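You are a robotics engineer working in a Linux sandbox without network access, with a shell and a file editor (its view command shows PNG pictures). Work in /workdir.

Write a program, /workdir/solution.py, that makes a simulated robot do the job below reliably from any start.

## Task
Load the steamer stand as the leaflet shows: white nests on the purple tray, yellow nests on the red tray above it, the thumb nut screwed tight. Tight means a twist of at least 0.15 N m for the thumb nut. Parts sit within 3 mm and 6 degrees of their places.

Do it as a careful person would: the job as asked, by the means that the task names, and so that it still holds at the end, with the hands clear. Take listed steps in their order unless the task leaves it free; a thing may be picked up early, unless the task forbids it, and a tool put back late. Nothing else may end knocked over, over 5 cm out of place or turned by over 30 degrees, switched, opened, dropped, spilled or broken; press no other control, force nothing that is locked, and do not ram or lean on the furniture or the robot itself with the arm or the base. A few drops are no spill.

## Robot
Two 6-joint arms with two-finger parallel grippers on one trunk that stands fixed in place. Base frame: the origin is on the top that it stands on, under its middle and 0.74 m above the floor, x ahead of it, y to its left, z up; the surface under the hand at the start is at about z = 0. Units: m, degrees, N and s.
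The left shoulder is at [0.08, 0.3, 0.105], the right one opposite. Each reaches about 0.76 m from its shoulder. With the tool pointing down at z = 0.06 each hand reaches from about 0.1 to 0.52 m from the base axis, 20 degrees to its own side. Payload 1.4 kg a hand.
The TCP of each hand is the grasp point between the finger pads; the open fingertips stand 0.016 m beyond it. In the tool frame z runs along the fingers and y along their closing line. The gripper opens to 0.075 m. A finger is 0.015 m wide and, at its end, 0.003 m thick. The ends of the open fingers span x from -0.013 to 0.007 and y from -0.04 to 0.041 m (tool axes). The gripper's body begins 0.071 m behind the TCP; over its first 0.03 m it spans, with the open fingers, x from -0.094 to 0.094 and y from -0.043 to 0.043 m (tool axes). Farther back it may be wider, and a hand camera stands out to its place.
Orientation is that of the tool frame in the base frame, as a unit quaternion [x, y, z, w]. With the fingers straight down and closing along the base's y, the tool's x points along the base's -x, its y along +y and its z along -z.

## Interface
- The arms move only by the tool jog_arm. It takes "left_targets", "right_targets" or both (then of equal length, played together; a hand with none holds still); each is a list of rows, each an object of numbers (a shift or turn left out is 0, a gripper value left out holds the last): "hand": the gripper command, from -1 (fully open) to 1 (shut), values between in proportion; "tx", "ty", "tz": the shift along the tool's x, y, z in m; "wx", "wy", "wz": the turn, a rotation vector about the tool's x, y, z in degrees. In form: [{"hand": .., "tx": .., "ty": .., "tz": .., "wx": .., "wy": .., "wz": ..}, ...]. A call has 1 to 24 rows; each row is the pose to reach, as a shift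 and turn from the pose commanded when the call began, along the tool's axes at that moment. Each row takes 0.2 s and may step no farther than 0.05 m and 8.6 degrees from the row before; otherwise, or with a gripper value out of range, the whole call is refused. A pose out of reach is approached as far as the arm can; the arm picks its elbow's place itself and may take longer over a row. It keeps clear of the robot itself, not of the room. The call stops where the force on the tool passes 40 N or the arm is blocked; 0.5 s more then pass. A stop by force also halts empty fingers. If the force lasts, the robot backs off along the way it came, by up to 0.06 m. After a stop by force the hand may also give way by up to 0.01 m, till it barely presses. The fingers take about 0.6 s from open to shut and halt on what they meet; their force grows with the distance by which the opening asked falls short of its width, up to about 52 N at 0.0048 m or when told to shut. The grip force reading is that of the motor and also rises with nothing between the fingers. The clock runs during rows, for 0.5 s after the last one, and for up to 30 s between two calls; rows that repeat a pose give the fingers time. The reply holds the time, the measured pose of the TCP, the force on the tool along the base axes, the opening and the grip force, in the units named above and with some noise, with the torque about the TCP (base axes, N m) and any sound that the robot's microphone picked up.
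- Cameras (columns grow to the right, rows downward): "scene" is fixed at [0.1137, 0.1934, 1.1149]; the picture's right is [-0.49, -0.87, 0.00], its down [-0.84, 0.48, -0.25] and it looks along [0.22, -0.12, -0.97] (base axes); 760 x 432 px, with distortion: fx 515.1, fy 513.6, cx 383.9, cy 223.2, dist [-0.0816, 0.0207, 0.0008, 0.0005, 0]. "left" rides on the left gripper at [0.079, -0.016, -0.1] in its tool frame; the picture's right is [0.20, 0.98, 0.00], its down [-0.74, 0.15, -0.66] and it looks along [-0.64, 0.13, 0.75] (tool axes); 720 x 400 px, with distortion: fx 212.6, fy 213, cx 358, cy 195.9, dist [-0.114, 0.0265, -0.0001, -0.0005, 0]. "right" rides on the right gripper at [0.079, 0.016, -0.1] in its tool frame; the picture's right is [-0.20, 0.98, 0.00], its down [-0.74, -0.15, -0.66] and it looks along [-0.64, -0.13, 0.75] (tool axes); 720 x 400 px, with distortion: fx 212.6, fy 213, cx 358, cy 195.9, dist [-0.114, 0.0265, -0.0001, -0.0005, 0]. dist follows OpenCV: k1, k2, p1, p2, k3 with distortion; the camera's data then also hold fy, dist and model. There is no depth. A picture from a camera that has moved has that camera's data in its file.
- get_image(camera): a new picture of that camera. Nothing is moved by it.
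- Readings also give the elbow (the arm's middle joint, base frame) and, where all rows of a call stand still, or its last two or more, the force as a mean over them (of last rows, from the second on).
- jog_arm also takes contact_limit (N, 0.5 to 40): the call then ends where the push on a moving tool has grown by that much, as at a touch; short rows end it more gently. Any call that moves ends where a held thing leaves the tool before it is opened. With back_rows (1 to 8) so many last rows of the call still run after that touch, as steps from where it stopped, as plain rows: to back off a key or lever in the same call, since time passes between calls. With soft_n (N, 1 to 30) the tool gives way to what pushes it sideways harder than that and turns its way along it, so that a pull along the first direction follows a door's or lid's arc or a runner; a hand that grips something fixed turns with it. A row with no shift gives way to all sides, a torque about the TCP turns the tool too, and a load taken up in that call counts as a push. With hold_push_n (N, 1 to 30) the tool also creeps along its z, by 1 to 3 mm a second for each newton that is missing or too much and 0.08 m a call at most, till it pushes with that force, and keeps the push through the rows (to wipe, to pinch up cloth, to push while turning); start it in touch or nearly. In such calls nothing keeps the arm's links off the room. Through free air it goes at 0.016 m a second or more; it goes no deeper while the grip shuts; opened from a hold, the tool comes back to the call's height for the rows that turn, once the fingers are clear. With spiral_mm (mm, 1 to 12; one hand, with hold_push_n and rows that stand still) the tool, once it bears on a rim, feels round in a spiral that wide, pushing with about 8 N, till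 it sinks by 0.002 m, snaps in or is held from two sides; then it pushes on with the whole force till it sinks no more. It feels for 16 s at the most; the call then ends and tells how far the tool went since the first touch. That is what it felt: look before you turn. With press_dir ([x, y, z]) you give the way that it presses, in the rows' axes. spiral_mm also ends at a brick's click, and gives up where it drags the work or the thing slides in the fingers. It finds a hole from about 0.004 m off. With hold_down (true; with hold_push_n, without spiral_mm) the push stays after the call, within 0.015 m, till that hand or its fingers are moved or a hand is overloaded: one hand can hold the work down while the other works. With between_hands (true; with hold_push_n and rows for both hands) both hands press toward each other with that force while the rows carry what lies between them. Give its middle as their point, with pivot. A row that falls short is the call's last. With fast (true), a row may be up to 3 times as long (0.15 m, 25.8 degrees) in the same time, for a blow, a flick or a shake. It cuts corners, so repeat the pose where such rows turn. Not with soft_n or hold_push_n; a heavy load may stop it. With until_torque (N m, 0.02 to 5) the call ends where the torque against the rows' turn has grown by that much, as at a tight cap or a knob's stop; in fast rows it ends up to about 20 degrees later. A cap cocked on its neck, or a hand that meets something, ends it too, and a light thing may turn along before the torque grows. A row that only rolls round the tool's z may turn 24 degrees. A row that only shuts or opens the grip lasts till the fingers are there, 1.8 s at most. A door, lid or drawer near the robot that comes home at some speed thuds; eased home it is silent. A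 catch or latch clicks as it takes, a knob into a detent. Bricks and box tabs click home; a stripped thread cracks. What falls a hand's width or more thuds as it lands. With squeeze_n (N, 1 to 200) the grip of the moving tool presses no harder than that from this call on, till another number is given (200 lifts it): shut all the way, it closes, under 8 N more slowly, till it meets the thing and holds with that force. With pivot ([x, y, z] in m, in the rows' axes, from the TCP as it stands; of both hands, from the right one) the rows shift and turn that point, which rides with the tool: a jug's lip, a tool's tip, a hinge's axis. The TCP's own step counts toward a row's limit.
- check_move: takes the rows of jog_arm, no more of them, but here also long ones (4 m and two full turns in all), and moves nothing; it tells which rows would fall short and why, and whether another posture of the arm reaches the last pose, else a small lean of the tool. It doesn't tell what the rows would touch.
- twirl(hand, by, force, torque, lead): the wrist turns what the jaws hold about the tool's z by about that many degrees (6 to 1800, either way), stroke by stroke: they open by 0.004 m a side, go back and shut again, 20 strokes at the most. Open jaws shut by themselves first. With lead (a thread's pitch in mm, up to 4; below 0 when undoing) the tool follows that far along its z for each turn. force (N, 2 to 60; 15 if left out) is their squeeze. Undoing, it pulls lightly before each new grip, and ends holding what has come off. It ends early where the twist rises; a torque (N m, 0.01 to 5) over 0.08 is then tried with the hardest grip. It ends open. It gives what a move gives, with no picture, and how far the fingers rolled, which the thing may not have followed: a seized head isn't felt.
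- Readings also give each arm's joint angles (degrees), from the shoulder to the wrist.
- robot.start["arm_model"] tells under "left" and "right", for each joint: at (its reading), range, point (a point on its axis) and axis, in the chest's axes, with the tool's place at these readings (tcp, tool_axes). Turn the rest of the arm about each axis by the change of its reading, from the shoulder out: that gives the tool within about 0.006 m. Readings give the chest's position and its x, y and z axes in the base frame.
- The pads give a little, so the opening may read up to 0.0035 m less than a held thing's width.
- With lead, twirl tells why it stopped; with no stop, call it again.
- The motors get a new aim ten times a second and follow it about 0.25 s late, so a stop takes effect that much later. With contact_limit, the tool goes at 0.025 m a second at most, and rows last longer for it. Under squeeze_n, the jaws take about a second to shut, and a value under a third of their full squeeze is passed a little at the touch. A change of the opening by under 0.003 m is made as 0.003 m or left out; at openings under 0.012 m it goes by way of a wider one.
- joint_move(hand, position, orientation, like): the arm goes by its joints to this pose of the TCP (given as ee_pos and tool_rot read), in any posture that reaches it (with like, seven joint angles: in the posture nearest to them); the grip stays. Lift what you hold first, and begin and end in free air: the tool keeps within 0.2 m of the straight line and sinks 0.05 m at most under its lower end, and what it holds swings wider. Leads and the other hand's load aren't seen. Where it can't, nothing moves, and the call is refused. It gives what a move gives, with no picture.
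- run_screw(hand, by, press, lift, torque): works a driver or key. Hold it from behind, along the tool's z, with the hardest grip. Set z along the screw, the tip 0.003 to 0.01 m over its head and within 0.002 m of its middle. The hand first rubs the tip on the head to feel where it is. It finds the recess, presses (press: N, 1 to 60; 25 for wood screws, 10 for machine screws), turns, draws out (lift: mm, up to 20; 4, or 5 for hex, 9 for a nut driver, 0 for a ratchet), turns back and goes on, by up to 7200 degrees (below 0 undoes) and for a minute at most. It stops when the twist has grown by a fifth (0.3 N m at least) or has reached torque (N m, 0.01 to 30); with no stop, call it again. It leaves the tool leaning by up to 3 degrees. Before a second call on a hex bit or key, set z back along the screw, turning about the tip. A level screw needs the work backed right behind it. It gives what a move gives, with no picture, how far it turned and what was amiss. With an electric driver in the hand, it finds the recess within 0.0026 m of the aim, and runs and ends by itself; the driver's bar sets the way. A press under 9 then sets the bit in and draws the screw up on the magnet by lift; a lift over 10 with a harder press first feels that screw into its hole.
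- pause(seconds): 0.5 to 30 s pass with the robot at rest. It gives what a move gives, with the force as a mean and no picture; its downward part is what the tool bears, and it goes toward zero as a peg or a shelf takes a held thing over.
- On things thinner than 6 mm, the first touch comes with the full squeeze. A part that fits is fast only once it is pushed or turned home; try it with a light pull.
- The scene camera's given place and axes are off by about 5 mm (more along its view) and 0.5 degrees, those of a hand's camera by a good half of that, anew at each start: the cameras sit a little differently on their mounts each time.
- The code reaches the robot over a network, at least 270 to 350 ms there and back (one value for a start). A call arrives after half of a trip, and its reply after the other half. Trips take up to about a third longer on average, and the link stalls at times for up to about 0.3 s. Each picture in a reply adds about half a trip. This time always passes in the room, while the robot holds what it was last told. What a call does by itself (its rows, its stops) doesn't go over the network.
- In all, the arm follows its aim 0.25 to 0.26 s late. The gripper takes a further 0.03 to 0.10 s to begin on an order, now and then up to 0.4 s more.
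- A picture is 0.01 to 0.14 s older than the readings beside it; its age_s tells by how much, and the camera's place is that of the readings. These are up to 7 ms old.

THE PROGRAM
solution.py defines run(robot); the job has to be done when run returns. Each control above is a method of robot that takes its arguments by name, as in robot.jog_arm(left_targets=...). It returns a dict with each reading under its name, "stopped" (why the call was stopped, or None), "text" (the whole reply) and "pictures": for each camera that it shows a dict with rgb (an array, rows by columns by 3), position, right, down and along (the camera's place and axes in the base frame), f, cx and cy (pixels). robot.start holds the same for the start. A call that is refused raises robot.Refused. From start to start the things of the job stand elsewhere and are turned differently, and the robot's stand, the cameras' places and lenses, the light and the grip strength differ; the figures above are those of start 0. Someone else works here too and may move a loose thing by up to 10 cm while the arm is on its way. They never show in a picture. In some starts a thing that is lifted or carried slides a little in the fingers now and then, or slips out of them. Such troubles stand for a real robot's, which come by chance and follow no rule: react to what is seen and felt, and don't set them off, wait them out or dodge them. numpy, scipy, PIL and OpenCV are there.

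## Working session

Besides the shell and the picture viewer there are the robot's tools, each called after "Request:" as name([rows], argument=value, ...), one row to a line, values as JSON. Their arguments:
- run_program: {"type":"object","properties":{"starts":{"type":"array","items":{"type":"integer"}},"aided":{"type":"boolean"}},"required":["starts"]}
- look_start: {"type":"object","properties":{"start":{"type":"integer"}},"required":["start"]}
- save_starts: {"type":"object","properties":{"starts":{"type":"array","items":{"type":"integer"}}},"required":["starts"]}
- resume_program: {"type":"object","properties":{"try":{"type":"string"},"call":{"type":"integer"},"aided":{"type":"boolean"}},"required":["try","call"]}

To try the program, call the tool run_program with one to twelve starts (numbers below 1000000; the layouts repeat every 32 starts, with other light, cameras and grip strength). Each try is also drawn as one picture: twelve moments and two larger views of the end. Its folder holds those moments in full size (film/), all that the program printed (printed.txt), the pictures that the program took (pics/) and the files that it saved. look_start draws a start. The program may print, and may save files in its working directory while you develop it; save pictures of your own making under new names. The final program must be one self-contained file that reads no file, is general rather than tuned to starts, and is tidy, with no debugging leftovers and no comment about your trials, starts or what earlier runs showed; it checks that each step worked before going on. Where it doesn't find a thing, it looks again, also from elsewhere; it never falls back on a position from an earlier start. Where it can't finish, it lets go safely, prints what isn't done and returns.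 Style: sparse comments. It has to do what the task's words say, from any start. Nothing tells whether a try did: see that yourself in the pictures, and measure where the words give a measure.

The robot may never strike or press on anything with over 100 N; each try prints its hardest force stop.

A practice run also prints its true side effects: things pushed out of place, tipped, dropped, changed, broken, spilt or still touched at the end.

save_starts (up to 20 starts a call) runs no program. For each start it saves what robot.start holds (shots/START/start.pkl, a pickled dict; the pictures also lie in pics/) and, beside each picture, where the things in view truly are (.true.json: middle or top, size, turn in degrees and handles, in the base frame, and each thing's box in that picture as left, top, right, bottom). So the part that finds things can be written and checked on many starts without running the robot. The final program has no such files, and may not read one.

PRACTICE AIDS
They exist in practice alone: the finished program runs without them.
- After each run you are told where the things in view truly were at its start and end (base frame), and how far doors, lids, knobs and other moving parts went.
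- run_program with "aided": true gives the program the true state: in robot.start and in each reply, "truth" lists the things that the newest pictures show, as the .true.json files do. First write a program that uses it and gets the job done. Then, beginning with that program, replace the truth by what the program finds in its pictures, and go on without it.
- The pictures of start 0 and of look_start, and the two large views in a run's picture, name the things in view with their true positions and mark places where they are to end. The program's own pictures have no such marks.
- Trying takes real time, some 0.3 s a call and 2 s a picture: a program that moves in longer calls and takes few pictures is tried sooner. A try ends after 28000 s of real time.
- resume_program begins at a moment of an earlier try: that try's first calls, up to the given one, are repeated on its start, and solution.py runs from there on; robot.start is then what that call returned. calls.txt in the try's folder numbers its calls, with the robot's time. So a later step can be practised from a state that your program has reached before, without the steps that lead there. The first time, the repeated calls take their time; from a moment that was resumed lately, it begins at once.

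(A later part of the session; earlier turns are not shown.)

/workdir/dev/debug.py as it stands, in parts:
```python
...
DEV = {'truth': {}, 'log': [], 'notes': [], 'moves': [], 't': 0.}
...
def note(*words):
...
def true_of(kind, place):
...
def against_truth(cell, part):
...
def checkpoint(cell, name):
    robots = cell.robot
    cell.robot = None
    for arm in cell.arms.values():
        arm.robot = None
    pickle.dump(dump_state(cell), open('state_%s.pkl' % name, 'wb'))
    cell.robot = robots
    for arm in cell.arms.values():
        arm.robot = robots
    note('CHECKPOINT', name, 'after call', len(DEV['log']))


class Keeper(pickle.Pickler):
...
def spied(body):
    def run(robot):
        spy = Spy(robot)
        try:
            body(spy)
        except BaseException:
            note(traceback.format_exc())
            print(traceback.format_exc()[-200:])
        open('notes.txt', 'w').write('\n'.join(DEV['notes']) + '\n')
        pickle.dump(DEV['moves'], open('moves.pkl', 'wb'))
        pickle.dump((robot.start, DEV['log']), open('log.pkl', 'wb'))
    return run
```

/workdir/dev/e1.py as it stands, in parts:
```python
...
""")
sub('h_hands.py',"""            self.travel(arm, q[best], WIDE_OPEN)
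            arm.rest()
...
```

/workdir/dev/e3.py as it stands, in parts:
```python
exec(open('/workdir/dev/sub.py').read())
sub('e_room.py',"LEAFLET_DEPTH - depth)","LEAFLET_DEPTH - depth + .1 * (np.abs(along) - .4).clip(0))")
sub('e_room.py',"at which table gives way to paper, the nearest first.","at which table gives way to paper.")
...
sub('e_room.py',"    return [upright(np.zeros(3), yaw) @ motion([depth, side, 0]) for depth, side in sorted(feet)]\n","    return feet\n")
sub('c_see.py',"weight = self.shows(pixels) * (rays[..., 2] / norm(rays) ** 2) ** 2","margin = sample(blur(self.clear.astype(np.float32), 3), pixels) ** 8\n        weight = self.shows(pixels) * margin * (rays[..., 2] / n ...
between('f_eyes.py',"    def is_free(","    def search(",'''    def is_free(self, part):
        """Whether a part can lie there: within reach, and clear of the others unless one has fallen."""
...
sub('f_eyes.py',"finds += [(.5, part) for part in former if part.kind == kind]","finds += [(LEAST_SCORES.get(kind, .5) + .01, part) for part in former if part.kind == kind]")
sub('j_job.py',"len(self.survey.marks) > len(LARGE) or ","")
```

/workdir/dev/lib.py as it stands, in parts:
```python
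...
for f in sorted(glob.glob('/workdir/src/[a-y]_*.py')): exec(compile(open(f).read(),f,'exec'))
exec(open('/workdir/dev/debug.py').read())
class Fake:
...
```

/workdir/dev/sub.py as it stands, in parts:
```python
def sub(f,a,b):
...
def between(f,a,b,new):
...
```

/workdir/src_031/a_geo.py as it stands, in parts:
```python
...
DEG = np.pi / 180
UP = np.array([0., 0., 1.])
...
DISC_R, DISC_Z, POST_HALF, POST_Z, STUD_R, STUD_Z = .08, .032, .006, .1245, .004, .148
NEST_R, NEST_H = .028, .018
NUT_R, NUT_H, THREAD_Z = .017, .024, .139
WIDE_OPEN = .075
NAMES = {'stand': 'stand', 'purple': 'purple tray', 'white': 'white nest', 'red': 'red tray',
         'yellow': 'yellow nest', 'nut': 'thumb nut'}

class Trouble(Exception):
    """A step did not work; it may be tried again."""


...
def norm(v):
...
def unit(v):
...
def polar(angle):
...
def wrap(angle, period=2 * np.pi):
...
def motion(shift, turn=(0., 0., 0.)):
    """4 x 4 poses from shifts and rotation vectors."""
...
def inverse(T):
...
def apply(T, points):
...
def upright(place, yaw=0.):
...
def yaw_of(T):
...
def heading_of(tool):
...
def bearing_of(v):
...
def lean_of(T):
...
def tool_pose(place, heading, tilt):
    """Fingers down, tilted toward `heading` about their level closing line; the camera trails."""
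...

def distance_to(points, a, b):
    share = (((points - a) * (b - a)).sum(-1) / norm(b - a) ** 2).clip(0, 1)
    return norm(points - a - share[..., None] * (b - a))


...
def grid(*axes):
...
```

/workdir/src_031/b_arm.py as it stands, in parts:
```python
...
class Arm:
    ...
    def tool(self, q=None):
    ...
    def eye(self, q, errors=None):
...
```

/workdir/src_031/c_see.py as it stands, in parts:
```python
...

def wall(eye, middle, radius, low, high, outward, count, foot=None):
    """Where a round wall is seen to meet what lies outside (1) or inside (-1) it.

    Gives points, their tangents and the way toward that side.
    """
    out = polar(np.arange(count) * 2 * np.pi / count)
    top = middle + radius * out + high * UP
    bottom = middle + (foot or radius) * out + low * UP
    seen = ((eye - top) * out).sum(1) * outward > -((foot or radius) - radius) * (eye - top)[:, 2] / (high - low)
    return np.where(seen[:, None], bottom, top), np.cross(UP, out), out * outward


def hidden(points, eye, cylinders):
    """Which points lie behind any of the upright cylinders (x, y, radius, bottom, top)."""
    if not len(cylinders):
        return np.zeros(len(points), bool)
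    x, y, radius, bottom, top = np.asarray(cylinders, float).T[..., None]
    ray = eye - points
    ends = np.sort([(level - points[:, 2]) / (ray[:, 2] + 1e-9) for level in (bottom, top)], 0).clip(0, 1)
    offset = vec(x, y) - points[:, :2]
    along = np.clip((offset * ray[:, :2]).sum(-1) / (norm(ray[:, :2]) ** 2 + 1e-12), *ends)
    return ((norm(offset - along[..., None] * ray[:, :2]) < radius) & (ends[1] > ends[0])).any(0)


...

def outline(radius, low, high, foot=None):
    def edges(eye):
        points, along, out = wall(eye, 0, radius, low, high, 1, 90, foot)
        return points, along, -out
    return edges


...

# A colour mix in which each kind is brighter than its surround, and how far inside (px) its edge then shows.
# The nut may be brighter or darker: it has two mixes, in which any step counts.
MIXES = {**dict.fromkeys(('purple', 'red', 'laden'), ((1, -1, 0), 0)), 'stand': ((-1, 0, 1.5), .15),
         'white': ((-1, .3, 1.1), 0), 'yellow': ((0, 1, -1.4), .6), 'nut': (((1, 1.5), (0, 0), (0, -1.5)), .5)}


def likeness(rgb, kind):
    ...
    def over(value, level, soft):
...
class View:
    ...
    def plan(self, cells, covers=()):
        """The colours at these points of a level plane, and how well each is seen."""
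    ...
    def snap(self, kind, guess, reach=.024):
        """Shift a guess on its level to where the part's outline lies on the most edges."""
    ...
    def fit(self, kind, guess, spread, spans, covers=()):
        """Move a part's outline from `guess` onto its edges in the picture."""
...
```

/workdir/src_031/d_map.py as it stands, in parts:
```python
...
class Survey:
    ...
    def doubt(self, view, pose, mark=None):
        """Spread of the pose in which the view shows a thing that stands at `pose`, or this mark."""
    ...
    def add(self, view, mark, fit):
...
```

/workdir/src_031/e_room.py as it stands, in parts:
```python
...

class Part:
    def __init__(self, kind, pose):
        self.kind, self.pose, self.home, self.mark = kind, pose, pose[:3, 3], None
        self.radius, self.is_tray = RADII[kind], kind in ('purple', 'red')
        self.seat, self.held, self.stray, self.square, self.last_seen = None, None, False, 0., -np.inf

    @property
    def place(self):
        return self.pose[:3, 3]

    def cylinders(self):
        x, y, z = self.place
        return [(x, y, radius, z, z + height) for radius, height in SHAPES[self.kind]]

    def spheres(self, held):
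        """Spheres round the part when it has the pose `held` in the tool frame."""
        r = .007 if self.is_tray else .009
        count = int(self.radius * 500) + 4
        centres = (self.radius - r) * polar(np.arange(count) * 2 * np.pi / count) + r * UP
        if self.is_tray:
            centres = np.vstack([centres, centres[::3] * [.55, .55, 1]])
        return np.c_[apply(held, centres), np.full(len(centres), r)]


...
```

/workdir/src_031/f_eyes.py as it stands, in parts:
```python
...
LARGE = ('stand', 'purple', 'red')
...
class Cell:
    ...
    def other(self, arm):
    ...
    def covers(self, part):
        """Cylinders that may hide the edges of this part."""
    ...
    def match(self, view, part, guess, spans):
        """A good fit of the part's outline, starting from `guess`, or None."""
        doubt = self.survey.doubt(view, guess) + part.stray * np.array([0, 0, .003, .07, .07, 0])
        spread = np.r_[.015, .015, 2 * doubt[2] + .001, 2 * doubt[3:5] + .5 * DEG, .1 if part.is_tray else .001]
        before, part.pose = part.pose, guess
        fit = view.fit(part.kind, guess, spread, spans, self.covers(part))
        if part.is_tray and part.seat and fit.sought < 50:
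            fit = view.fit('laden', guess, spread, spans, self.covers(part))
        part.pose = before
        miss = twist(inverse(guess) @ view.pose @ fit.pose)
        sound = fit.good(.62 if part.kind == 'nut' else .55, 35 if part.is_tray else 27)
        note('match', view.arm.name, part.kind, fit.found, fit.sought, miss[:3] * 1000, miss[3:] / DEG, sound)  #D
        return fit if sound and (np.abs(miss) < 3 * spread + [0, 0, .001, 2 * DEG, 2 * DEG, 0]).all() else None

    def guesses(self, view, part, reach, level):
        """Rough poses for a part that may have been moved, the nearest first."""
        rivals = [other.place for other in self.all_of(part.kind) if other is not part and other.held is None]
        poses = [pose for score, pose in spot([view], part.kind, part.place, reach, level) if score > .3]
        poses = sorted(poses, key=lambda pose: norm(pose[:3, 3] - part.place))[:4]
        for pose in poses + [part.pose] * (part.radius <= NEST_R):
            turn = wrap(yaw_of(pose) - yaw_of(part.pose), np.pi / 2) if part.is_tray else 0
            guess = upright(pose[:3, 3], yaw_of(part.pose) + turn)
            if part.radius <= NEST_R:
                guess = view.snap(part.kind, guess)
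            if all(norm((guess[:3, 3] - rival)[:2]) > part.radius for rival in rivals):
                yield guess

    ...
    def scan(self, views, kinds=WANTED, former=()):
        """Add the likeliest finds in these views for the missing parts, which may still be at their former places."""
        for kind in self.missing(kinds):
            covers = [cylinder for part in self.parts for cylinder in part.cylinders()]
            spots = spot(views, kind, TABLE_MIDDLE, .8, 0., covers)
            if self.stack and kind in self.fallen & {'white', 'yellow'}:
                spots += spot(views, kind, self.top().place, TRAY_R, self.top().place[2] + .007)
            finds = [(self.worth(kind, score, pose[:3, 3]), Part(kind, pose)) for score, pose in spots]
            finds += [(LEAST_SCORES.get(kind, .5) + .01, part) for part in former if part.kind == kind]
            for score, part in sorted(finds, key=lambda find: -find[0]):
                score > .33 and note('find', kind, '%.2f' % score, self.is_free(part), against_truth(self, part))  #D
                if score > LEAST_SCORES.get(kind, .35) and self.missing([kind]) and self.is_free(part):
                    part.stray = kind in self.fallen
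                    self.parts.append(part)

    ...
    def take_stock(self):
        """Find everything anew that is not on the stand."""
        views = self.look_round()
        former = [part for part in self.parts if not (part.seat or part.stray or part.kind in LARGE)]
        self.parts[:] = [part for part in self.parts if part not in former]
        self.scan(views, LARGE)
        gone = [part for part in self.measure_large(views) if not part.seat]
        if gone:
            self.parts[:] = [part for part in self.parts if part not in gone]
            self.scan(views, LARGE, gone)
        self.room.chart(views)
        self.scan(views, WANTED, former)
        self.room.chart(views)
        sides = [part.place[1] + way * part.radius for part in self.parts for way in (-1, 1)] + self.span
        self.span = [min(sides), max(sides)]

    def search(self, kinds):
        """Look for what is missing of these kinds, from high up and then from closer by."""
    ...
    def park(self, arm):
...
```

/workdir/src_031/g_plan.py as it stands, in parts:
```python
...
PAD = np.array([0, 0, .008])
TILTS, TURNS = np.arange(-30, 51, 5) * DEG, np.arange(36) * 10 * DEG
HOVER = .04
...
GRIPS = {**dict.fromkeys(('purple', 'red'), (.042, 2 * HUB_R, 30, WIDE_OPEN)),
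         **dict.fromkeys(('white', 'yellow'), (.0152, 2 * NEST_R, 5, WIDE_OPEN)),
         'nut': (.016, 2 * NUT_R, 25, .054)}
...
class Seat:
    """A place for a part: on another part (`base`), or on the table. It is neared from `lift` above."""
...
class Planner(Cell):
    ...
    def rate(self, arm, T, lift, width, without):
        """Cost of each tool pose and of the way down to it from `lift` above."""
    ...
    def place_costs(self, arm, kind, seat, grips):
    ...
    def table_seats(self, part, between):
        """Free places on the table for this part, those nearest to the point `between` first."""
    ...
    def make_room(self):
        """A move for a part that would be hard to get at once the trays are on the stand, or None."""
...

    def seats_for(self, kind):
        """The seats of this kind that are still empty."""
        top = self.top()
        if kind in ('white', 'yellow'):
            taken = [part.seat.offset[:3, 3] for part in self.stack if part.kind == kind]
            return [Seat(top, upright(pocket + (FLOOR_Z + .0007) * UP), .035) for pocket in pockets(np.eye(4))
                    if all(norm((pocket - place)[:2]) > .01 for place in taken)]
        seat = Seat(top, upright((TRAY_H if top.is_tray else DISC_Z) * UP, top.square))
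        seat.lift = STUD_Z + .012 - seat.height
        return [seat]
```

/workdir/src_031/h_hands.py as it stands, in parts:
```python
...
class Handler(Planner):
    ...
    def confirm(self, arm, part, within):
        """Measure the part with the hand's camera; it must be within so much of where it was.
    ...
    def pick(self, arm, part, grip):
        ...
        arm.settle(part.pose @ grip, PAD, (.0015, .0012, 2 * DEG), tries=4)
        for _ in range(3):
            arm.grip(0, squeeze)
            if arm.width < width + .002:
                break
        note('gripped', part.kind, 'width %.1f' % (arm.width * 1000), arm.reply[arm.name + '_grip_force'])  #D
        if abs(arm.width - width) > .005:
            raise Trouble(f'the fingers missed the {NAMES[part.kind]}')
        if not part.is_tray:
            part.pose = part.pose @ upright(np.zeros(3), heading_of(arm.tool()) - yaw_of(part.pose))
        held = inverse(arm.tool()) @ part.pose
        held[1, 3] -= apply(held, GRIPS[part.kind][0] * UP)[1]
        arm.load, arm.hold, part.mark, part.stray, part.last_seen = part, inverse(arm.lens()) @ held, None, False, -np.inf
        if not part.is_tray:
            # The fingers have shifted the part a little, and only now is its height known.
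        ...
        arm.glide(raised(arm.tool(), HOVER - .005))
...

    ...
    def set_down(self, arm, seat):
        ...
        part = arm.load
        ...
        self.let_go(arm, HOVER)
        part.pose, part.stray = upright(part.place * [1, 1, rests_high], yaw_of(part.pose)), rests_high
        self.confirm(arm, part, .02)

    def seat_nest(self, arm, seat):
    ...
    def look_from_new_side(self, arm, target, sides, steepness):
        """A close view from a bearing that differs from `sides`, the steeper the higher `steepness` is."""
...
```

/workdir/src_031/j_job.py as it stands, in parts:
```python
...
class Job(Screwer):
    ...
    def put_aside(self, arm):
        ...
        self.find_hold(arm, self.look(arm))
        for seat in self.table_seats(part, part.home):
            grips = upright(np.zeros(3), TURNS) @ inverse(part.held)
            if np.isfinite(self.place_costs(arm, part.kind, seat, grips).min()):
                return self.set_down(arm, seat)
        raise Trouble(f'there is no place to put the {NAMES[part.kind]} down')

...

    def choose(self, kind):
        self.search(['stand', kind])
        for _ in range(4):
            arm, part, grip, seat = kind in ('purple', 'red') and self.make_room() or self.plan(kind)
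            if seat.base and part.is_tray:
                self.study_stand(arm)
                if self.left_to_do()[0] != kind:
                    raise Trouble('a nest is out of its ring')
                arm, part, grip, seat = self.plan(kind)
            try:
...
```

```bash
cd /workdir && python - <<'E'
exec(open('dev/sub.py').read())
# ---- geometry
sub('a_geo.py',"""WIDE_OPEN = .075
""","""STEM_R, STEM_H = .009, .007
WIDE_OPEN = .075
""")
sub('a_geo.py',"""

class Trouble(Exception):""","""# The rims (radius, height) of the small parts, and the leans in degrees at which these may come to rest after a fall.
RIMS = {'nut': [(STEM_R, 0), (NUT_R, STEM_H), (NUT_R, NUT_H)],
        **dict.fromkeys(('white', 'yellow'), [(NEST_R, 0), (NEST_R, NEST_H)])}
RESTS = {'nut': (41, 86, 180), 'white': (90, 180), 'yellow': (90, 180)}


class Trouble(Exception):""")
sub('a_geo.py',"""def distance_to(""","""def resting(kind, T):
    \"\"\"A small part that is turned like T and touches the table, its middle over the origin.\"\"\"
    lean, out = lean_of(T), T.copy()
    out[:2, 3] = -T[:2, 2] * RIMS[kind][-1][1] / 2
    out[2, 3] = max(radius * np.sin(lean) - height * np.cos(lean) for radius, height in RIMS[kind])
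    return out


def lying(kind, lean):
    return resting(kind, motion(np.zeros(3), [0, lean * DEG, 0]))


def distance_to(""")
# ---- outlines
between('c_see.py',"def wall(","def hidden(",'''def wall(eye, middle, radius, low, high, outward, count):
    """Where a round wall is seen from above to meet what lies outside (1) or inside (-1) it.

    Gives points, their tangents and the way toward that side.
    """
    out = polar(np.arange(count) * 2 * np.pi / count)
    rim = middle + radius * out
    seen = ((eye - rim) * out).sum(1) * outward > 0
    return rim + np.where(seen, low, high)[:, None] * UP, np.cross(UP, out), out * outward


''')
between('c_see.py',"def outline(","# A colour mix",'''def outline(radius, low, high, foot=None, count=90):
    """The edges of a drum: its rims, as far as they bound it."""
    out = polar(np.arange(count) * 2 * np.pi / count)
    top, bottom, along = radius * out + high * UP, (foot or radius) * out + low * UP, np.cross(UP, out)

    def edges(eye):
        wall_shows = ((eye - top) * np.cross(along, top - bottom)).sum(1) > 0
        bounds = np.r_[wall_shows != (eye[2] > high), wall_shows != (eye[2] < low)]
        return [np.vstack(pair)[bounds] for pair in ((top, bottom), (along, along), (-out - UP, UP - out))]
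    return edges


def nut_edges(eye):
    def free(edges, other):
        keep = ~hidden(edges[0] + .03 * unit(edges[0] - eye), eye, [other])
        return [part[keep] for part in edges]

    aside = np.arccos(min(1, NUT_R / norm(eye[:2])))
    angles, heights = grid(bearing_of(eye) + np.array([-aside, aside]),
                           np.linspace(.009, .021, 1 + int(14 * norm(unit(eye)[:2]) ** 2)))
    flanks = NUT_R * polar(angles) + heights[:, None] * UP, 0 * polar(angles) + UP, -polar(angles)
    cap = free(outline(.0168, STEM_H, .0228)(eye), (0, 0, STEM_R, 0, STEM_H))
    stem = free(outline(STEM_R, 0, STEM_H, count=45)(eye), (0, 0, .0175, .006, .0228))
    return [np.vstack(parts) for parts in zip(cap, flanks, stem)]


def tipped_edges(kind, lean):
    T = lying(kind, lean)

    def edges(eye):
        points, along, inward = EDGES[kind](apply(inverse(T), eye))
        return apply(T, points), along @ T[:3, :3].T, inward @ T[:3, :3].T
    return edges


EDGES = {'purple': tray_edges, 'red': tray_edges, 'stand': outline(.0797, DISC_Z - .001, DISC_Z),
         'white': outline(NEST_R, 0, NEST_H, .0272), 'yellow': outline(NEST_R, 0, NEST_H, .0272),
         'nut': nut_edges, 'laden': laden_tray_edges,
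         **{(kind, lean): tipped_edges(kind, lean) for kind in RESTS for lean in RESTS[kind]}}


''')
sub('c_see.py',"""(0, -1.5)), .5)}
""","""(0, -1.5)), .5)}
MIXES |= {(kind, lean): MIXES[kind] for kind in RESTS for lean in RESTS[kind]}
""")
# ---- parts
sub('e_room.py',"""class Part:
    def __init__(self, kind, pose):
""","""class Part:
    \"\"\"`stray` says that it may not stand flat. One that is known to have tipped over has a `lean` within its frame.\"\"\"

    def __init__(self, kind, pose):
""")
sub('e_room.py',"""        self.seat, self.held, self.stray, self.square, self.last_seen = None, None, False, 0., -np.inf
""","""        self.seat, self.held, self.square, self.last_seen = None, None, 0., -np.inf
        self.stray, self.lean = False, 0

    @property
    def shape(self):
        return (self.kind, self.lean) if self.lean else self.kind
""")
sub('f_eyes.py',"""2 * doubt[3:5] + .5 * DEG, .1 if part.is_tray else .001]""","""2 * doubt[3:5] + .5 * DEG, .1 if part.is_tray or part.lean else .001]""")
sub('f_eyes.py',"""        fit = view.fit(part.kind, guess, spread, spans, self.covers(part))
        if part.is_tray and""","""        fit = view.fit(part.shape, guess, spread, spans, self.covers(part))
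        if part.is_tray and""")
sub('f_eyes.py',"guess = view.snap(part.kind, guess)","guess = view.snap(part.shape, guess)")
sub('f_eyes.py',"""                    part.stray = kind in self.fallen
""","""                    part.stray = kind in self.fallen and all(norm(part.place - other.place) > .02 for other in former)
""")
sub('f_eyes.py',"if not (part.seat or part.stray or part.kind in LARGE)]","if not (part.seat or part.stray or part.lean or part.kind in LARGE)]")
# ---- planning
sub('g_plan.py',"""    def seats_for(self, kind):""","""    def righting(self, part):
        \"\"\"A move that turns a tipped part as far toward upright as one grip allows.\"\"\"
        arms, body, opening = list(self.arms.values()), lying(part.kind, part.lean), GRIPS[part.kind][3]
        middle = apply(body, (RIMS[part.kind][-2][1] + RIMS[part.kind][-1][1]) / 2 * UP)
        middle[2] = max(middle[2], .0135)
        turns = TURNS if part.lean == 180 else TURNS[::18]
        grips = tool_pose(middle, turns, TILTS[:, None]) @ motion(-PAD)
        ends = tool_pose(.017 * UP, TURNS, TILTS[:, None]) @ motion(-PAD)
        picks = np.array([self.rate(arm, part.pose @ grips, HOVER, opening, [part]) for arm in arms])
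        k = (picks.min(2).clip(0, 10)).sum(1).argmin()
        seats = self.table_seats(part, arms[k].base + [.33, 0, 0])[:6]
        places = np.array([self.rate(arms[k], seat.pose @ ends, HOVER, opening, [part]) for seat in seats]).reshape(-1, *ends.shape[:2])
        leans = lean_of(ends[:, None, None, 0] @ inverse(grips) @ body)
        costs = places.min((0, 2), initial=np.inf)[:, None, None] + picks[k] + self.lean_cost(leans)
        if not np.isfinite(costs.min()):
            raise Trouble(f'no way to set the {NAMES[part.kind]} upright')
        end, tilt, turn = np.unravel_index(costs.argmin(), costs.shape)
        seat, heading = np.unravel_index(places[:, end].argmin(), places[:, end].shape)
        pose = seats[seat].pose @ resting(part.kind, ends[end, heading] @ inverse(grips[tilt, turn]) @ body)
        note('righting', part.kind, part.lean, arms[k].name, 'tilts', TILTS[[tilt, end]] / DEG, 'to lean %.0f' % (lean_of(pose) / DEG), 'costs', picks[k, tilt, turn], places[seat, end, heading], pose[:3, 3])  #D
        return arms[k], part, grips[tilt, turn], Seat(None, pose)

    def lean_cost(self, leans):
        return .25 * (leans / DEG - 10).clip(0)

    def seats_for(self, kind):""")
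# ---- hands
sub('h_hands.py',"""        if not part.is_tray:
            part.pose = part.pose @ upright(np.zeros(3), heading_of(arm.tool()) - yaw_of(part.pose))
""","""        if not part.is_tray and part.lean % 180 == 0:
            part.pose = part.pose @ upright(np.zeros(3), heading_of(arm.tool()) - yaw_of(part.pose))
        if part.lean:
            part.pose, part.lean = part.pose @ lying(part.kind, part.lean), 0
""")
sub('h_hands.py',"""        part.pose, part.stray = upright(part.place * [1, 1, rests_high], yaw_of(part.pose)), rests_high
        self.confirm(arm, part, .02)
""","""        if lean_of(spot_pose) > DEG:
            self.fallen.add(part.kind)
            part.pose, part.stray = upright(apply(part.pose, .01 * UP) * [1, 1, 0]), True
        else:
            part.pose, part.stray = upright(part.place * [1, 1, rests_high], yaw_of(part.pose)), rests_high
            self.confirm(arm, part, .02)

    def examine(self, part):
        \"\"\"Look at a fallen nest or nut from several sides, to see whether it has tipped over.\"\"\"
        arm = min(self.arms.values(), key=lambda arm: norm(part.place - arm.base))
        self.park(self.other(arm))
        views, spread = [], np.array([.002, .002, .001, DEG, DEG, 10 * DEG])
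        for _ in range(3):
            sides = [bearing_of(view.pose[:3, 3] - part.place) for view in views]
            views += filter(None, [self.look_from_new_side(arm, part.place + .01 * UP, sides, 1)])

        def trial(lean, yaw):
            shape = (part.kind, lean) if lean else part.kind
            place = np.median([view.snap(shape, upright(part.place, yaw))[:3, 3] for view in views], 0)
            fits = [view.fit(shape, upright(place, yaw), spread, (4, 3, 2, 2), self.covers(part)) for view in views]
            turn = np.mean([wrap(yaw_of(view.pose @ fit.pose) - yaw) for view, fit in zip(views, fits)])
            return sum(fit.found for fit in fits) / (20 + sum(fit.sought for fit in fits)), lean, upright(place, yaw + turn)

        if views:
            trials = [trial(lean, yaw) for lean in (0, *RESTS[part.kind]) for yaw in (TURNS[::3] if lean % 180 else [0.])]
            share, lean, pose = max(trials, key=lambda trial: trial[0] - .03 * bool(trial[1]))
            note('EXAMINE', part.kind, {l: '%.2f' % max(t[0] for t in trials if t[1] == l) for l in (0, *RESTS[part.kind])}, lean, pose[:3, 3], 'yaw %.0f' % (yaw_of(pose) / DEG), against_truth(self, part))  #D
            DEV.setdefault('exams', []).append((part.kind, part.place, [(v.q, v.pose, v.rgb.astype(np.uint8), v.clear, v.focal, v.middle, v.bend) for v in views], true_of(part.kind, part.place), self.covers(part)))  #D
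            if lean and share > .5:
                print(f'the {NAMES[part.kind]} has tipped over')
                part.pose, part.lean, part.stray, part.mark = pose, lean, False, None
""")
# ---- job
sub('j_job.py',"""        self.search(['stand', kind])
        for _ in range(4):
            arm, part, grip, seat = kind in ('purple', 'red') and self.make_room() or self.plan(kind)
""","""        self.search(['stand', kind])
        for part in self.parts:
            if part.stray and part.kind in RESTS:
                self.examine(part)
        for _ in range(4):
            arm, part, grip, seat = self.next_move(kind)
""")
sub('j_job.py',"""    def choose(self, kind):""","""    def next_move(self, kind):
        for part in self.parts:
            if part.lean:
                return self.righting(part)
        return kind in ('purple', 'red') and self.make_room() or self.plan(kind)

    def choose(self, kind):""")
sub('j_job.py',"""        for seat in self.table_seats(part, part.home):
            grips = upright(np.zeros(3), TURNS) @ inverse(part.held)
            if np.isfinite(self.place_costs(arm, part.kind, seat, grips).min()):
""","""        seats, grips = self.table_seats(part, part.home), upright(np.zeros(3), TURNS) @ inverse(part.held)
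        if part.kind in RIMS:
            seats += [Seat(None, seat.pose @ resting(part.kind, part.pose)) for seat in seats]
        for seat in seats:
            if np.isfinite(self.place_costs(arm, part.kind, seat, grips).min()):
""")
s=open('dev/debug.py').read()
s=s.replace("""        pickle.dump(DEV['moves'], open('moves.pkl', 'wb'))
""","""        pickle.dump(DEV['moves'], open('moves.pkl', 'wb'))
        pickle.dump(DEV.get('exams', []), open('exams.pkl', 'wb'))
""").replace("""    cell.robot = robot
    for arm in cell.arms.values():
        arm.robot = robot
    return cell""","""    cell.robot = robot
    for arm in cell.arms.values():
        arm.robot = robot
    for part in cell.parts:
        part.lean = getattr(part, 'lean', 0)
    return cell""")
open('dev/debug.py','w').write(s)
E
python dev/build.py dev; cat dev/lib.py; grep -h "CHECKPOINT" runs/031_start315/notes.txt runs/031_start313/notes.txt| head -30; ls runs/031_start315
```

```text
import glob,pickle,json,sys,time
for f in sorted(glob.glob('/workdir/src/[a-y]_*.py')): exec(compile(open(f).read(),f,'exec'))
exec(open('/workdir/dev/debug.py').read())
class Fake:
    def __init__(s,start): s.start=start
def overlay(view,curves,box=None,k=3,pad=12,flip=None):
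    im=cv2.resize(view.rgb[...,::-1].clip(0,255).astype(np.uint8),None,fx=k,fy=k,interpolation=cv2.INTER_CUBIC)
    U=[view.pixels(P) for P in curves]
    for uv in U:
        for u in uv: cv2.circle(im,tuple(np.round((u+.5)*k-.5).astype(int).tolist()),1,(0,255,0),-1)
    if box is None: U=np.vstack(U); box=np.r_[U.min(0)-pad,U.max(0)+pad]
    b=(np.clip(box,0,2000)*k).astype(int); im=im[b[1]:b[3],b[0]:b[2]]
    return cv2.rotate(im,cv2.ROTATE_180) if view.name!='scene' and im.size else im
def sheet(ims,out='/workdir/dev/m1.png',cols=4,size=(400,300)):
    M=np.zeros((-(-len(ims)//cols)*size[1],cols*size[0],3),np.uint8)
    for n,im in enumerate(ims):
        if not im.size: continue
        s=min(size[0]/im.shape[1],size[1]/im.shape[0]); im=cv2.resize(im,(max(1,int(im.shape[1]*s)),max(1,int(im.shape[0]*s))),interpolation=cv2.INTER_AREA if s<1 else cv2.INTER_CUBIC)
        M[n//cols*size[1]:,n%cols*size[0]:][:im.shape[0],:im.shape[1]]=im
    cv2.imwrite(out,M)
def edgepts(view,edges,T): return apply(T,edges(apply(inverse(T),view.pose[:3,3]))[0])
def loadviews(f='/workdir/dev/views.pkl'):
    for s,d,t,w in pickle.load(open(f,'rb')):
        v=View.__new__(View); v.__dict__=d; yield s,v,t,w
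 322.2 #142 CHECKPOINT 00 after call 142
 417.3 #188 CHECKPOINT 01 after call 188
 471.0 #214 CHECKPOINT 02 after call 214
 518.2 #241 CHECKPOINT 03 after call 241
 559.5 #264 CHECKPOINT 04 after call 264
 606.1 #289 CHECKPOINT 05 after call 289
 714.4 #337 CHECKPOINT 06 after call 337
 769.1 #367 CHECKPOINT 07 after call 367
 827.9 #399 CHECKPOINT 08 after call 399
 870.9 #425 CHECKPOINT 09 after call 425
 916.0 #449 CHECKPOINT 10 after call 449
 968.0 #482 CHECKPOINT 11 after call 482
1349.5 #625 CHECKPOINT 12 after call 625
1368.8 #633 CHECKPOINT 12 after call 633
 297.4 #137 CHECKPOINT 00 after call 137
 394.8 #185 CHECKPOINT 01 after call 185
 447.7 #212 CHECKPOINT 02 after call 212
 485.0 #234 CHECKPOINT 03 after call 234
 527.4 #262 CHECKPOINT 04 after call 262
 573.9 #288 CHECKPOINT 05 after call 288
 656.7 #331 CHECKPOINT 06 after call 331
 709.1 #360 CHECKPOINT 07 after call 360
 759.4 #386 CHECKPOINT 08 after call 386
 802.9 #414 CHECKPOINT 09 after call 414
 861.7 #445 CHECKPOINT 10 after call 445
 921.6 #475 CHECKPOINT 11 after call 475
1249.5 #585 CHECKPOINT 12 after call 585
1264.0 #592 CHECKPOINT 12 after call 592
calls.txt
film
film.png
log.pkl
moves.pkl
notes.txt
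pics
printed.txt
solution.py
state_00.pkl
state_01.pkl
state_02.pkl
state_03.pkl
state_04.pkl
state_05.pkl
state_06.pkl
state_07.pkl
state_08.pkl
state_09.pkl
state_10.pkl
state_11.pkl
state_12.pkl
```

```bash
cd /workdir && ls && wc -l src/*.py && diff -r src src_031 | head -400
```

```text
dev
pics
runs
shots
solution.py
src
src_020
src_021
src_026
src_027
src_030
src_031
start0
   151 src/a_geo.py
   294 src/b_arm.py
   334 src/c_see.py
    86 src/d_map.py
   209 src/e_room.py
   311 src/f_eyes.py
   207 src/g_plan.py
   341 src/h_hands.py
   111 src/i_nut.py
   186 src/j_job.py
  2230 total
diff -r src/a_geo.py src_031/a_geo.py
22d21
< STEM_R, STEM_H = .009, .007
26,29d24
< # The rims (radius, height) of the small parts, and the leans in degrees at which these may come to rest after a fall.
< RIMS = {'nut': [(STEM_R, 0), (NUT_R, STEM_H), (NUT_R, NUT_H)],
<         **dict.fromkeys(('white', 'yellow'), [(NEST_R, 0), (NEST_R, NEST_H)])}
< RESTS = {'nut': (41, 86, 180), 'white': (90, 180), 'yellow': (90, 180)}
124,135d118
< 
< 
< def resting(kind, T):
<     """A small part that is turned like T and touches the table, its middle over the origin."""
<     lean, out = lean_of(T), T.copy()
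<     out[:2, 3] = -T[:2, 2] * RIMS[kind][-1][1] / 2
<     out[2, 3] = max(radius * np.sin(lean) - height * np.cos(lean) for radius, height in RIMS[kind])
<     return out
< 
< 
< def lying(kind, lean):
<     return resting(kind, motion(np.zeros(3), [0, lean * DEG, 0]))
diff -r src/c_see.py src_031/c_see.py
22,23c22,23
< def wall(eye, middle, radius, low, high, outward, count):
<     """Where a round wall is seen from above to meet what lies outside (1) or inside (-1) it.
---
> def wall(eye, middle, radius, low, high, outward, count, foot=None):
>     """Where a round wall is seen to meet what lies outside (1) or inside (-1) it.
28,30c28,31
<     rim = middle + radius * out
<     seen = ((eye - rim) * out).sum(1) * outward > 0
<     return rim + np.where(seen, low, high)[:, None] * UP, np.cross(UP, out), out * outward
---
>     top = middle + radius * out + high * UP
>     bottom = middle + (foot or radius) * out + low * UP
>     seen = ((eye - top) * out).sum(1) * outward > -((foot or radius) - radius) * (eye - top)[:, 2] / (high - low)
>     return np.where(seen[:, None], bottom, top), np.cross(UP, out), out * outward
64,68c65
< def outline(radius, low, high, foot=None, count=90):
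<     """The edges of a drum: its rims, as far as they bound it."""
<     out = polar(np.arange(count) * 2 * np.pi / count)
<     top, bottom, along = radius * out + high * UP, (foot or radius) * out + low * UP, np.cross(UP, out)
< 
---
> def outline(radius, low, high, foot=None):
70,72c67,68
<         wall_shows = ((eye - top) * np.cross(along, top - bottom)).sum(1) > 0
<         bounds = np.r_[wall_shows != (eye[2] > high), wall_shows != (eye[2] < low)]
<         return [np.vstack(pair)[bounds] for pair in ((top, bottom), (along, along), (-out - UP, UP - out))]
---
>         points, along, out = wall(eye, 0, radius, low, high, 1, 90, foot)
>         return points, along, -out
77,82c73,74
<     def free(edges, other):
<         keep = ~hidden(edges[0] + .03 * unit(edges[0] - eye), eye, [other])
<         return [part[keep] for part in edges]
< 
<     aside = np.arccos(min(1, NUT_R / norm(eye[:2])))
<     angles, heights = grid(bearing_of(eye) + np.array([-aside, aside]),
---
>     cap, stem = outline(.0168, .007, .0228)(eye), outline(.009, 0, .007)(eye)
>     angles, heights = grid(bearing_of(eye) + np.array([-1, 1]) * np.arccos(min(1, NUT_R / norm(eye[:2]))),
85,96c77,79
<     cap = free(outline(.0168, STEM_H, .0228)(eye), (0, 0, STEM_R, 0, STEM_H))
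<     stem = free(outline(STEM_R, 0, STEM_H, count=45)(eye), (0, 0, .0175, .006, .0228))
<     return [np.vstack(parts) for parts in zip(cap, flanks, stem)]
< 
< 
< def tipped_edges(kind, lean):
<     T = lying(kind, lean)
< 
<     def edges(eye):
<         points, along, inward = EDGES[kind](apply(inverse(T), eye))
<         return apply(T, points), along @ T[:3, :3].T, inward @ T[:3, :3].T
<     return edges
---
>     free = np.r_[~hidden(cap[0] + .03 * unit(cap[0] - eye), eye, [(0, 0, .009, 0, .007)]), heights > 0,
>                  ~hidden(stem[0], eye, [(0, 0, .0175, .006, .0228)]) & (np.arange(90) % 2 == 0)]
>     return [np.vstack(parts)[free] for parts in zip(cap, flanks, stem)]
101,102c84
<          'nut': nut_edges, 'laden': laden_tray_edges,
<          **{(kind, lean): tipped_edges(kind, lean) for kind in RESTS for lean in RESTS[kind]}}
---
>          'nut': nut_edges, 'laden': laden_tray_edges}
109d90
< MIXES |= {(kind, lean): MIXES[kind] for kind in RESTS for lean in RESTS[kind]}
diff -r src/e_room.py src_031/e_room.py
14,15d13
<     """`stray` says that it may not stand flat. One that is known to have tipped over has a `lean` within its frame."""
< 
19,24c17
<         self.seat, self.held, self.square, self.last_seen = None, None, 0., -np.inf
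<         self.stray, self.lean = False, 0
< 
<     @property
<     def shape(self):
<         return (self.kind, self.lean) if self.lean else self.kind
---
>         self.seat, self.held, self.stray, self.square, self.last_seen = None, None, False, 0., -np.inf
diff -r src/f_eyes.py src_031/f_eyes.py
97c97
<         spread = np.r_[.015, .015, 2 * doubt[2] + .001, 2 * doubt[3:5] + .5 * DEG, .1 if part.is_tray or part.lean else .001]
---
>         spread = np.r_[.015, .015, 2 * doubt[2] + .001, 2 * doubt[3:5] + .5 * DEG, .1 if part.is_tray else .001]
99c99
<         fit = view.fit(part.shape, guess, spread, spans, self.covers(part))
---
>         fit = view.fit(part.kind, guess, spread, spans, self.covers(part))
117c117
<                 guess = view.snap(part.shape, guess)
---
>                 guess = view.snap(part.kind, guess)
174c174
<                     part.stray = kind in self.fallen and all(norm(part.place - other.place) > .02 for other in former)
---
>                     part.stray = kind in self.fallen
194c194
<         former = [part for part in self.parts if not (part.seat or part.stray or part.lean or part.kind in LARGE)]
---
>         former = [part for part in self.parts if not (part.seat or part.stray or part.kind in LARGE)]
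diff -r src/g_plan.py src_031/g_plan.py
173,197d172
<     def righting(self, part):
<         """A move that turns a tipped part as far toward upright as one grip allows."""
<         arms, body, opening = list(self.arms.values()), lying(part.kind, part.lean), GRIPS[part.kind][3]
<         middle = apply(body, (RIMS[part.kind][-2][1] + RIMS[part.kind][-1][1]) / 2 * UP)
<         middle[2] = max(middle[2], .0135)
<         turns = TURNS if part.lean == 180 else TURNS[::18]
<         grips = tool_pose(middle, turns, TILTS[:, None]) @ motion(-PAD)
<         ends = tool_pose(.017 * UP, TURNS, TILTS[:, None]) @ motion(-PAD)
<         picks = np.array([self.rate(arm, part.pose @ grips, HOVER, opening, [part]) for arm in arms])
<         k = (picks.min(2).clip(0, 10)).sum(1).argmin()
<         seats = self.table_seats(part, arms[k].base + [.33, 0, 0])[:6]
<         places = np.array([self.rate(arms[k], seat.pose @ ends, HOVER, opening, [part]) for seat in seats]).reshape(-1, *ends.shape[:2])
<         leans = lean_of(ends[:, None, None, 0] @ inverse(grips) @ body)
<         costs = places.min((0, 2), initial=np.inf)[:, None, None] + picks[k] + self.lean_cost(leans)
<         if not np.isfinite(costs.min()):
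<             raise Trouble(f'no way to set the {NAMES[part.kind]} upright')
<         end, tilt, turn = np.unravel_index(costs.argmin(), costs.shape)
<         seat, heading = np.unravel_index(places[:, end].argmin(), places[:, end].shape)
<         pose = seats[seat].pose @ resting(part.kind, ends[end, heading] @ inverse(grips[tilt, turn]) @ body)
<         note('righting', part.kind, part.lean, arms[k].name, 'tilts', TILTS[[tilt, end]] / DEG, 'to lean %.0f' % (lean_of(pose) / DEG), 'costs', picks[k, tilt, turn], places[seat, end, heading], pose[:3, 3])  #D
<         return arms[k], part, grips[tilt, turn], Seat(None, pose)
< 
<     def lean_cost(self, leans):
<         return .25 * (leans / DEG - 10).clip(0)
< 
diff -r src/h_hands.py src_031/h_hands.py
117c117
<         if not part.is_tray and part.lean % 180 == 0:
---
>         if not part.is_tray:
119,120d118
<         if part.lean:
<             part.pose, part.lean = part.pose @ lying(part.kind, part.lean), 0
176,206c174,175
<         if lean_of(spot_pose) > DEG:
<             self.fallen.add(part.kind)
<             part.pose, part.stray = upright(apply(part.pose, .01 * UP) * [1, 1, 0]), True
<         else:
<             part.pose, part.stray = upright(part.place * [1, 1, rests_high], yaw_of(part.pose)), rests_high
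<             self.confirm(arm, part, .02)
< 
<     def examine(self, part):
<         """Look at a fallen nest or nut from several sides, to see whether it has tipped over."""
<         arm = min(self.arms.values(), key=lambda arm: norm(part.place - arm.base))
<         self.park(self.other(arm))
<         views, spread = [], np.array([.002, .002, .001, DEG, DEG, 10 * DEG])
<         for _ in range(3):
<             sides = [bearing_of(view.pose[:3, 3] - part.place) for view in views]
<             views += filter(None, [self.look_from_new_side(arm, part.place + .01 * UP, sides, 1)])
< 
<         def trial(lean, yaw):
<             shape = (part.kind, lean) if lean else part.kind
<             place = np.median([view.snap(shape, upright(part.place, yaw))[:3, 3] for view in views], 0)
<             fits = [view.fit(shape, upright(place, yaw), spread, (4, 3, 2, 2), self.covers(part)) for view in views]
<             turn = np.mean([wrap(yaw_of(view.pose @ fit.pose) - yaw) for view, fit in zip(views, fits)])
<             return sum(fit.found for fit in fits) / (20 + sum(fit.sought for fit in fits)), lean, upright(place, yaw + turn)
< 
<         if views:
<             trials = [trial(lean, yaw) for lean in (0, *RESTS[part.kind]) for yaw in (TURNS[::3] if lean % 180 else [0.])]
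<             share, lean, pose = max(trials, key=lambda trial: trial[0] - .03 * bool(trial[1]))
<             note('EXAMINE', part.kind, {l: '%.2f' % max(t[0] for t in trials if t[1] == l) for l in (0, *RESTS[part.kind])}, lean, pose[:3, 3], 'yaw %.0f' % (yaw_of(pose) / DEG), against_truth(self, part))  #D
<             DEV.setdefault('exams', []).append((part.kind, part.place, [(v.q, v.pose, v.rgb.astype(np.uint8), v.clear, v.focal, v.middle, v.bend) for v in views], true_of(part.kind, part.place), self.covers(part)))  #D
<             if lean and share > .5:
<                 print(f'the {NAMES[part.kind]} has tipped over')
<                 part.pose, part.lean, part.stray, part.mark = pose, lean, False, None
---
>         part.pose, part.stray = upright(part.place * [1, 1, rests_high], yaw_of(part.pose)), rests_high
>         self.confirm(arm, part, .02)
diff -r src/j_job.py src_031/j_job.py
64,67c64,65
<         seats, grips = self.table_seats(part, part.home), upright(np.zeros(3), TURNS) @ inverse(part.held)
<         if part.kind in RIMS:
<             seats += [Seat(None, seat.pose @ resting(part.kind, part.pose)) for seat in seats]
<         for seat in seats:
---
>         for seat in self.table_seats(part, part.home):
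>             grips = upright(np.zeros(3), TURNS) @ inverse(part.held)
87,92d84
<     def next_move(self, kind):
<         for part in self.parts:
<             if part.lean:
<                 return self.righting(part)
<         return kind in ('purple', 'red') and self.make_room() or self.plan(kind)
< 
95,97d86
<         for part in self.parts:
<             if part.stray and part.kind in RESTS:
<                 self.examine(part)
99c88
<             arm, part, grip, seat = self.next_move(kind)
---
>             arm, part, grip, seat = kind in ('purple', 'red') and self.make_room() or self.plan(kind)
```

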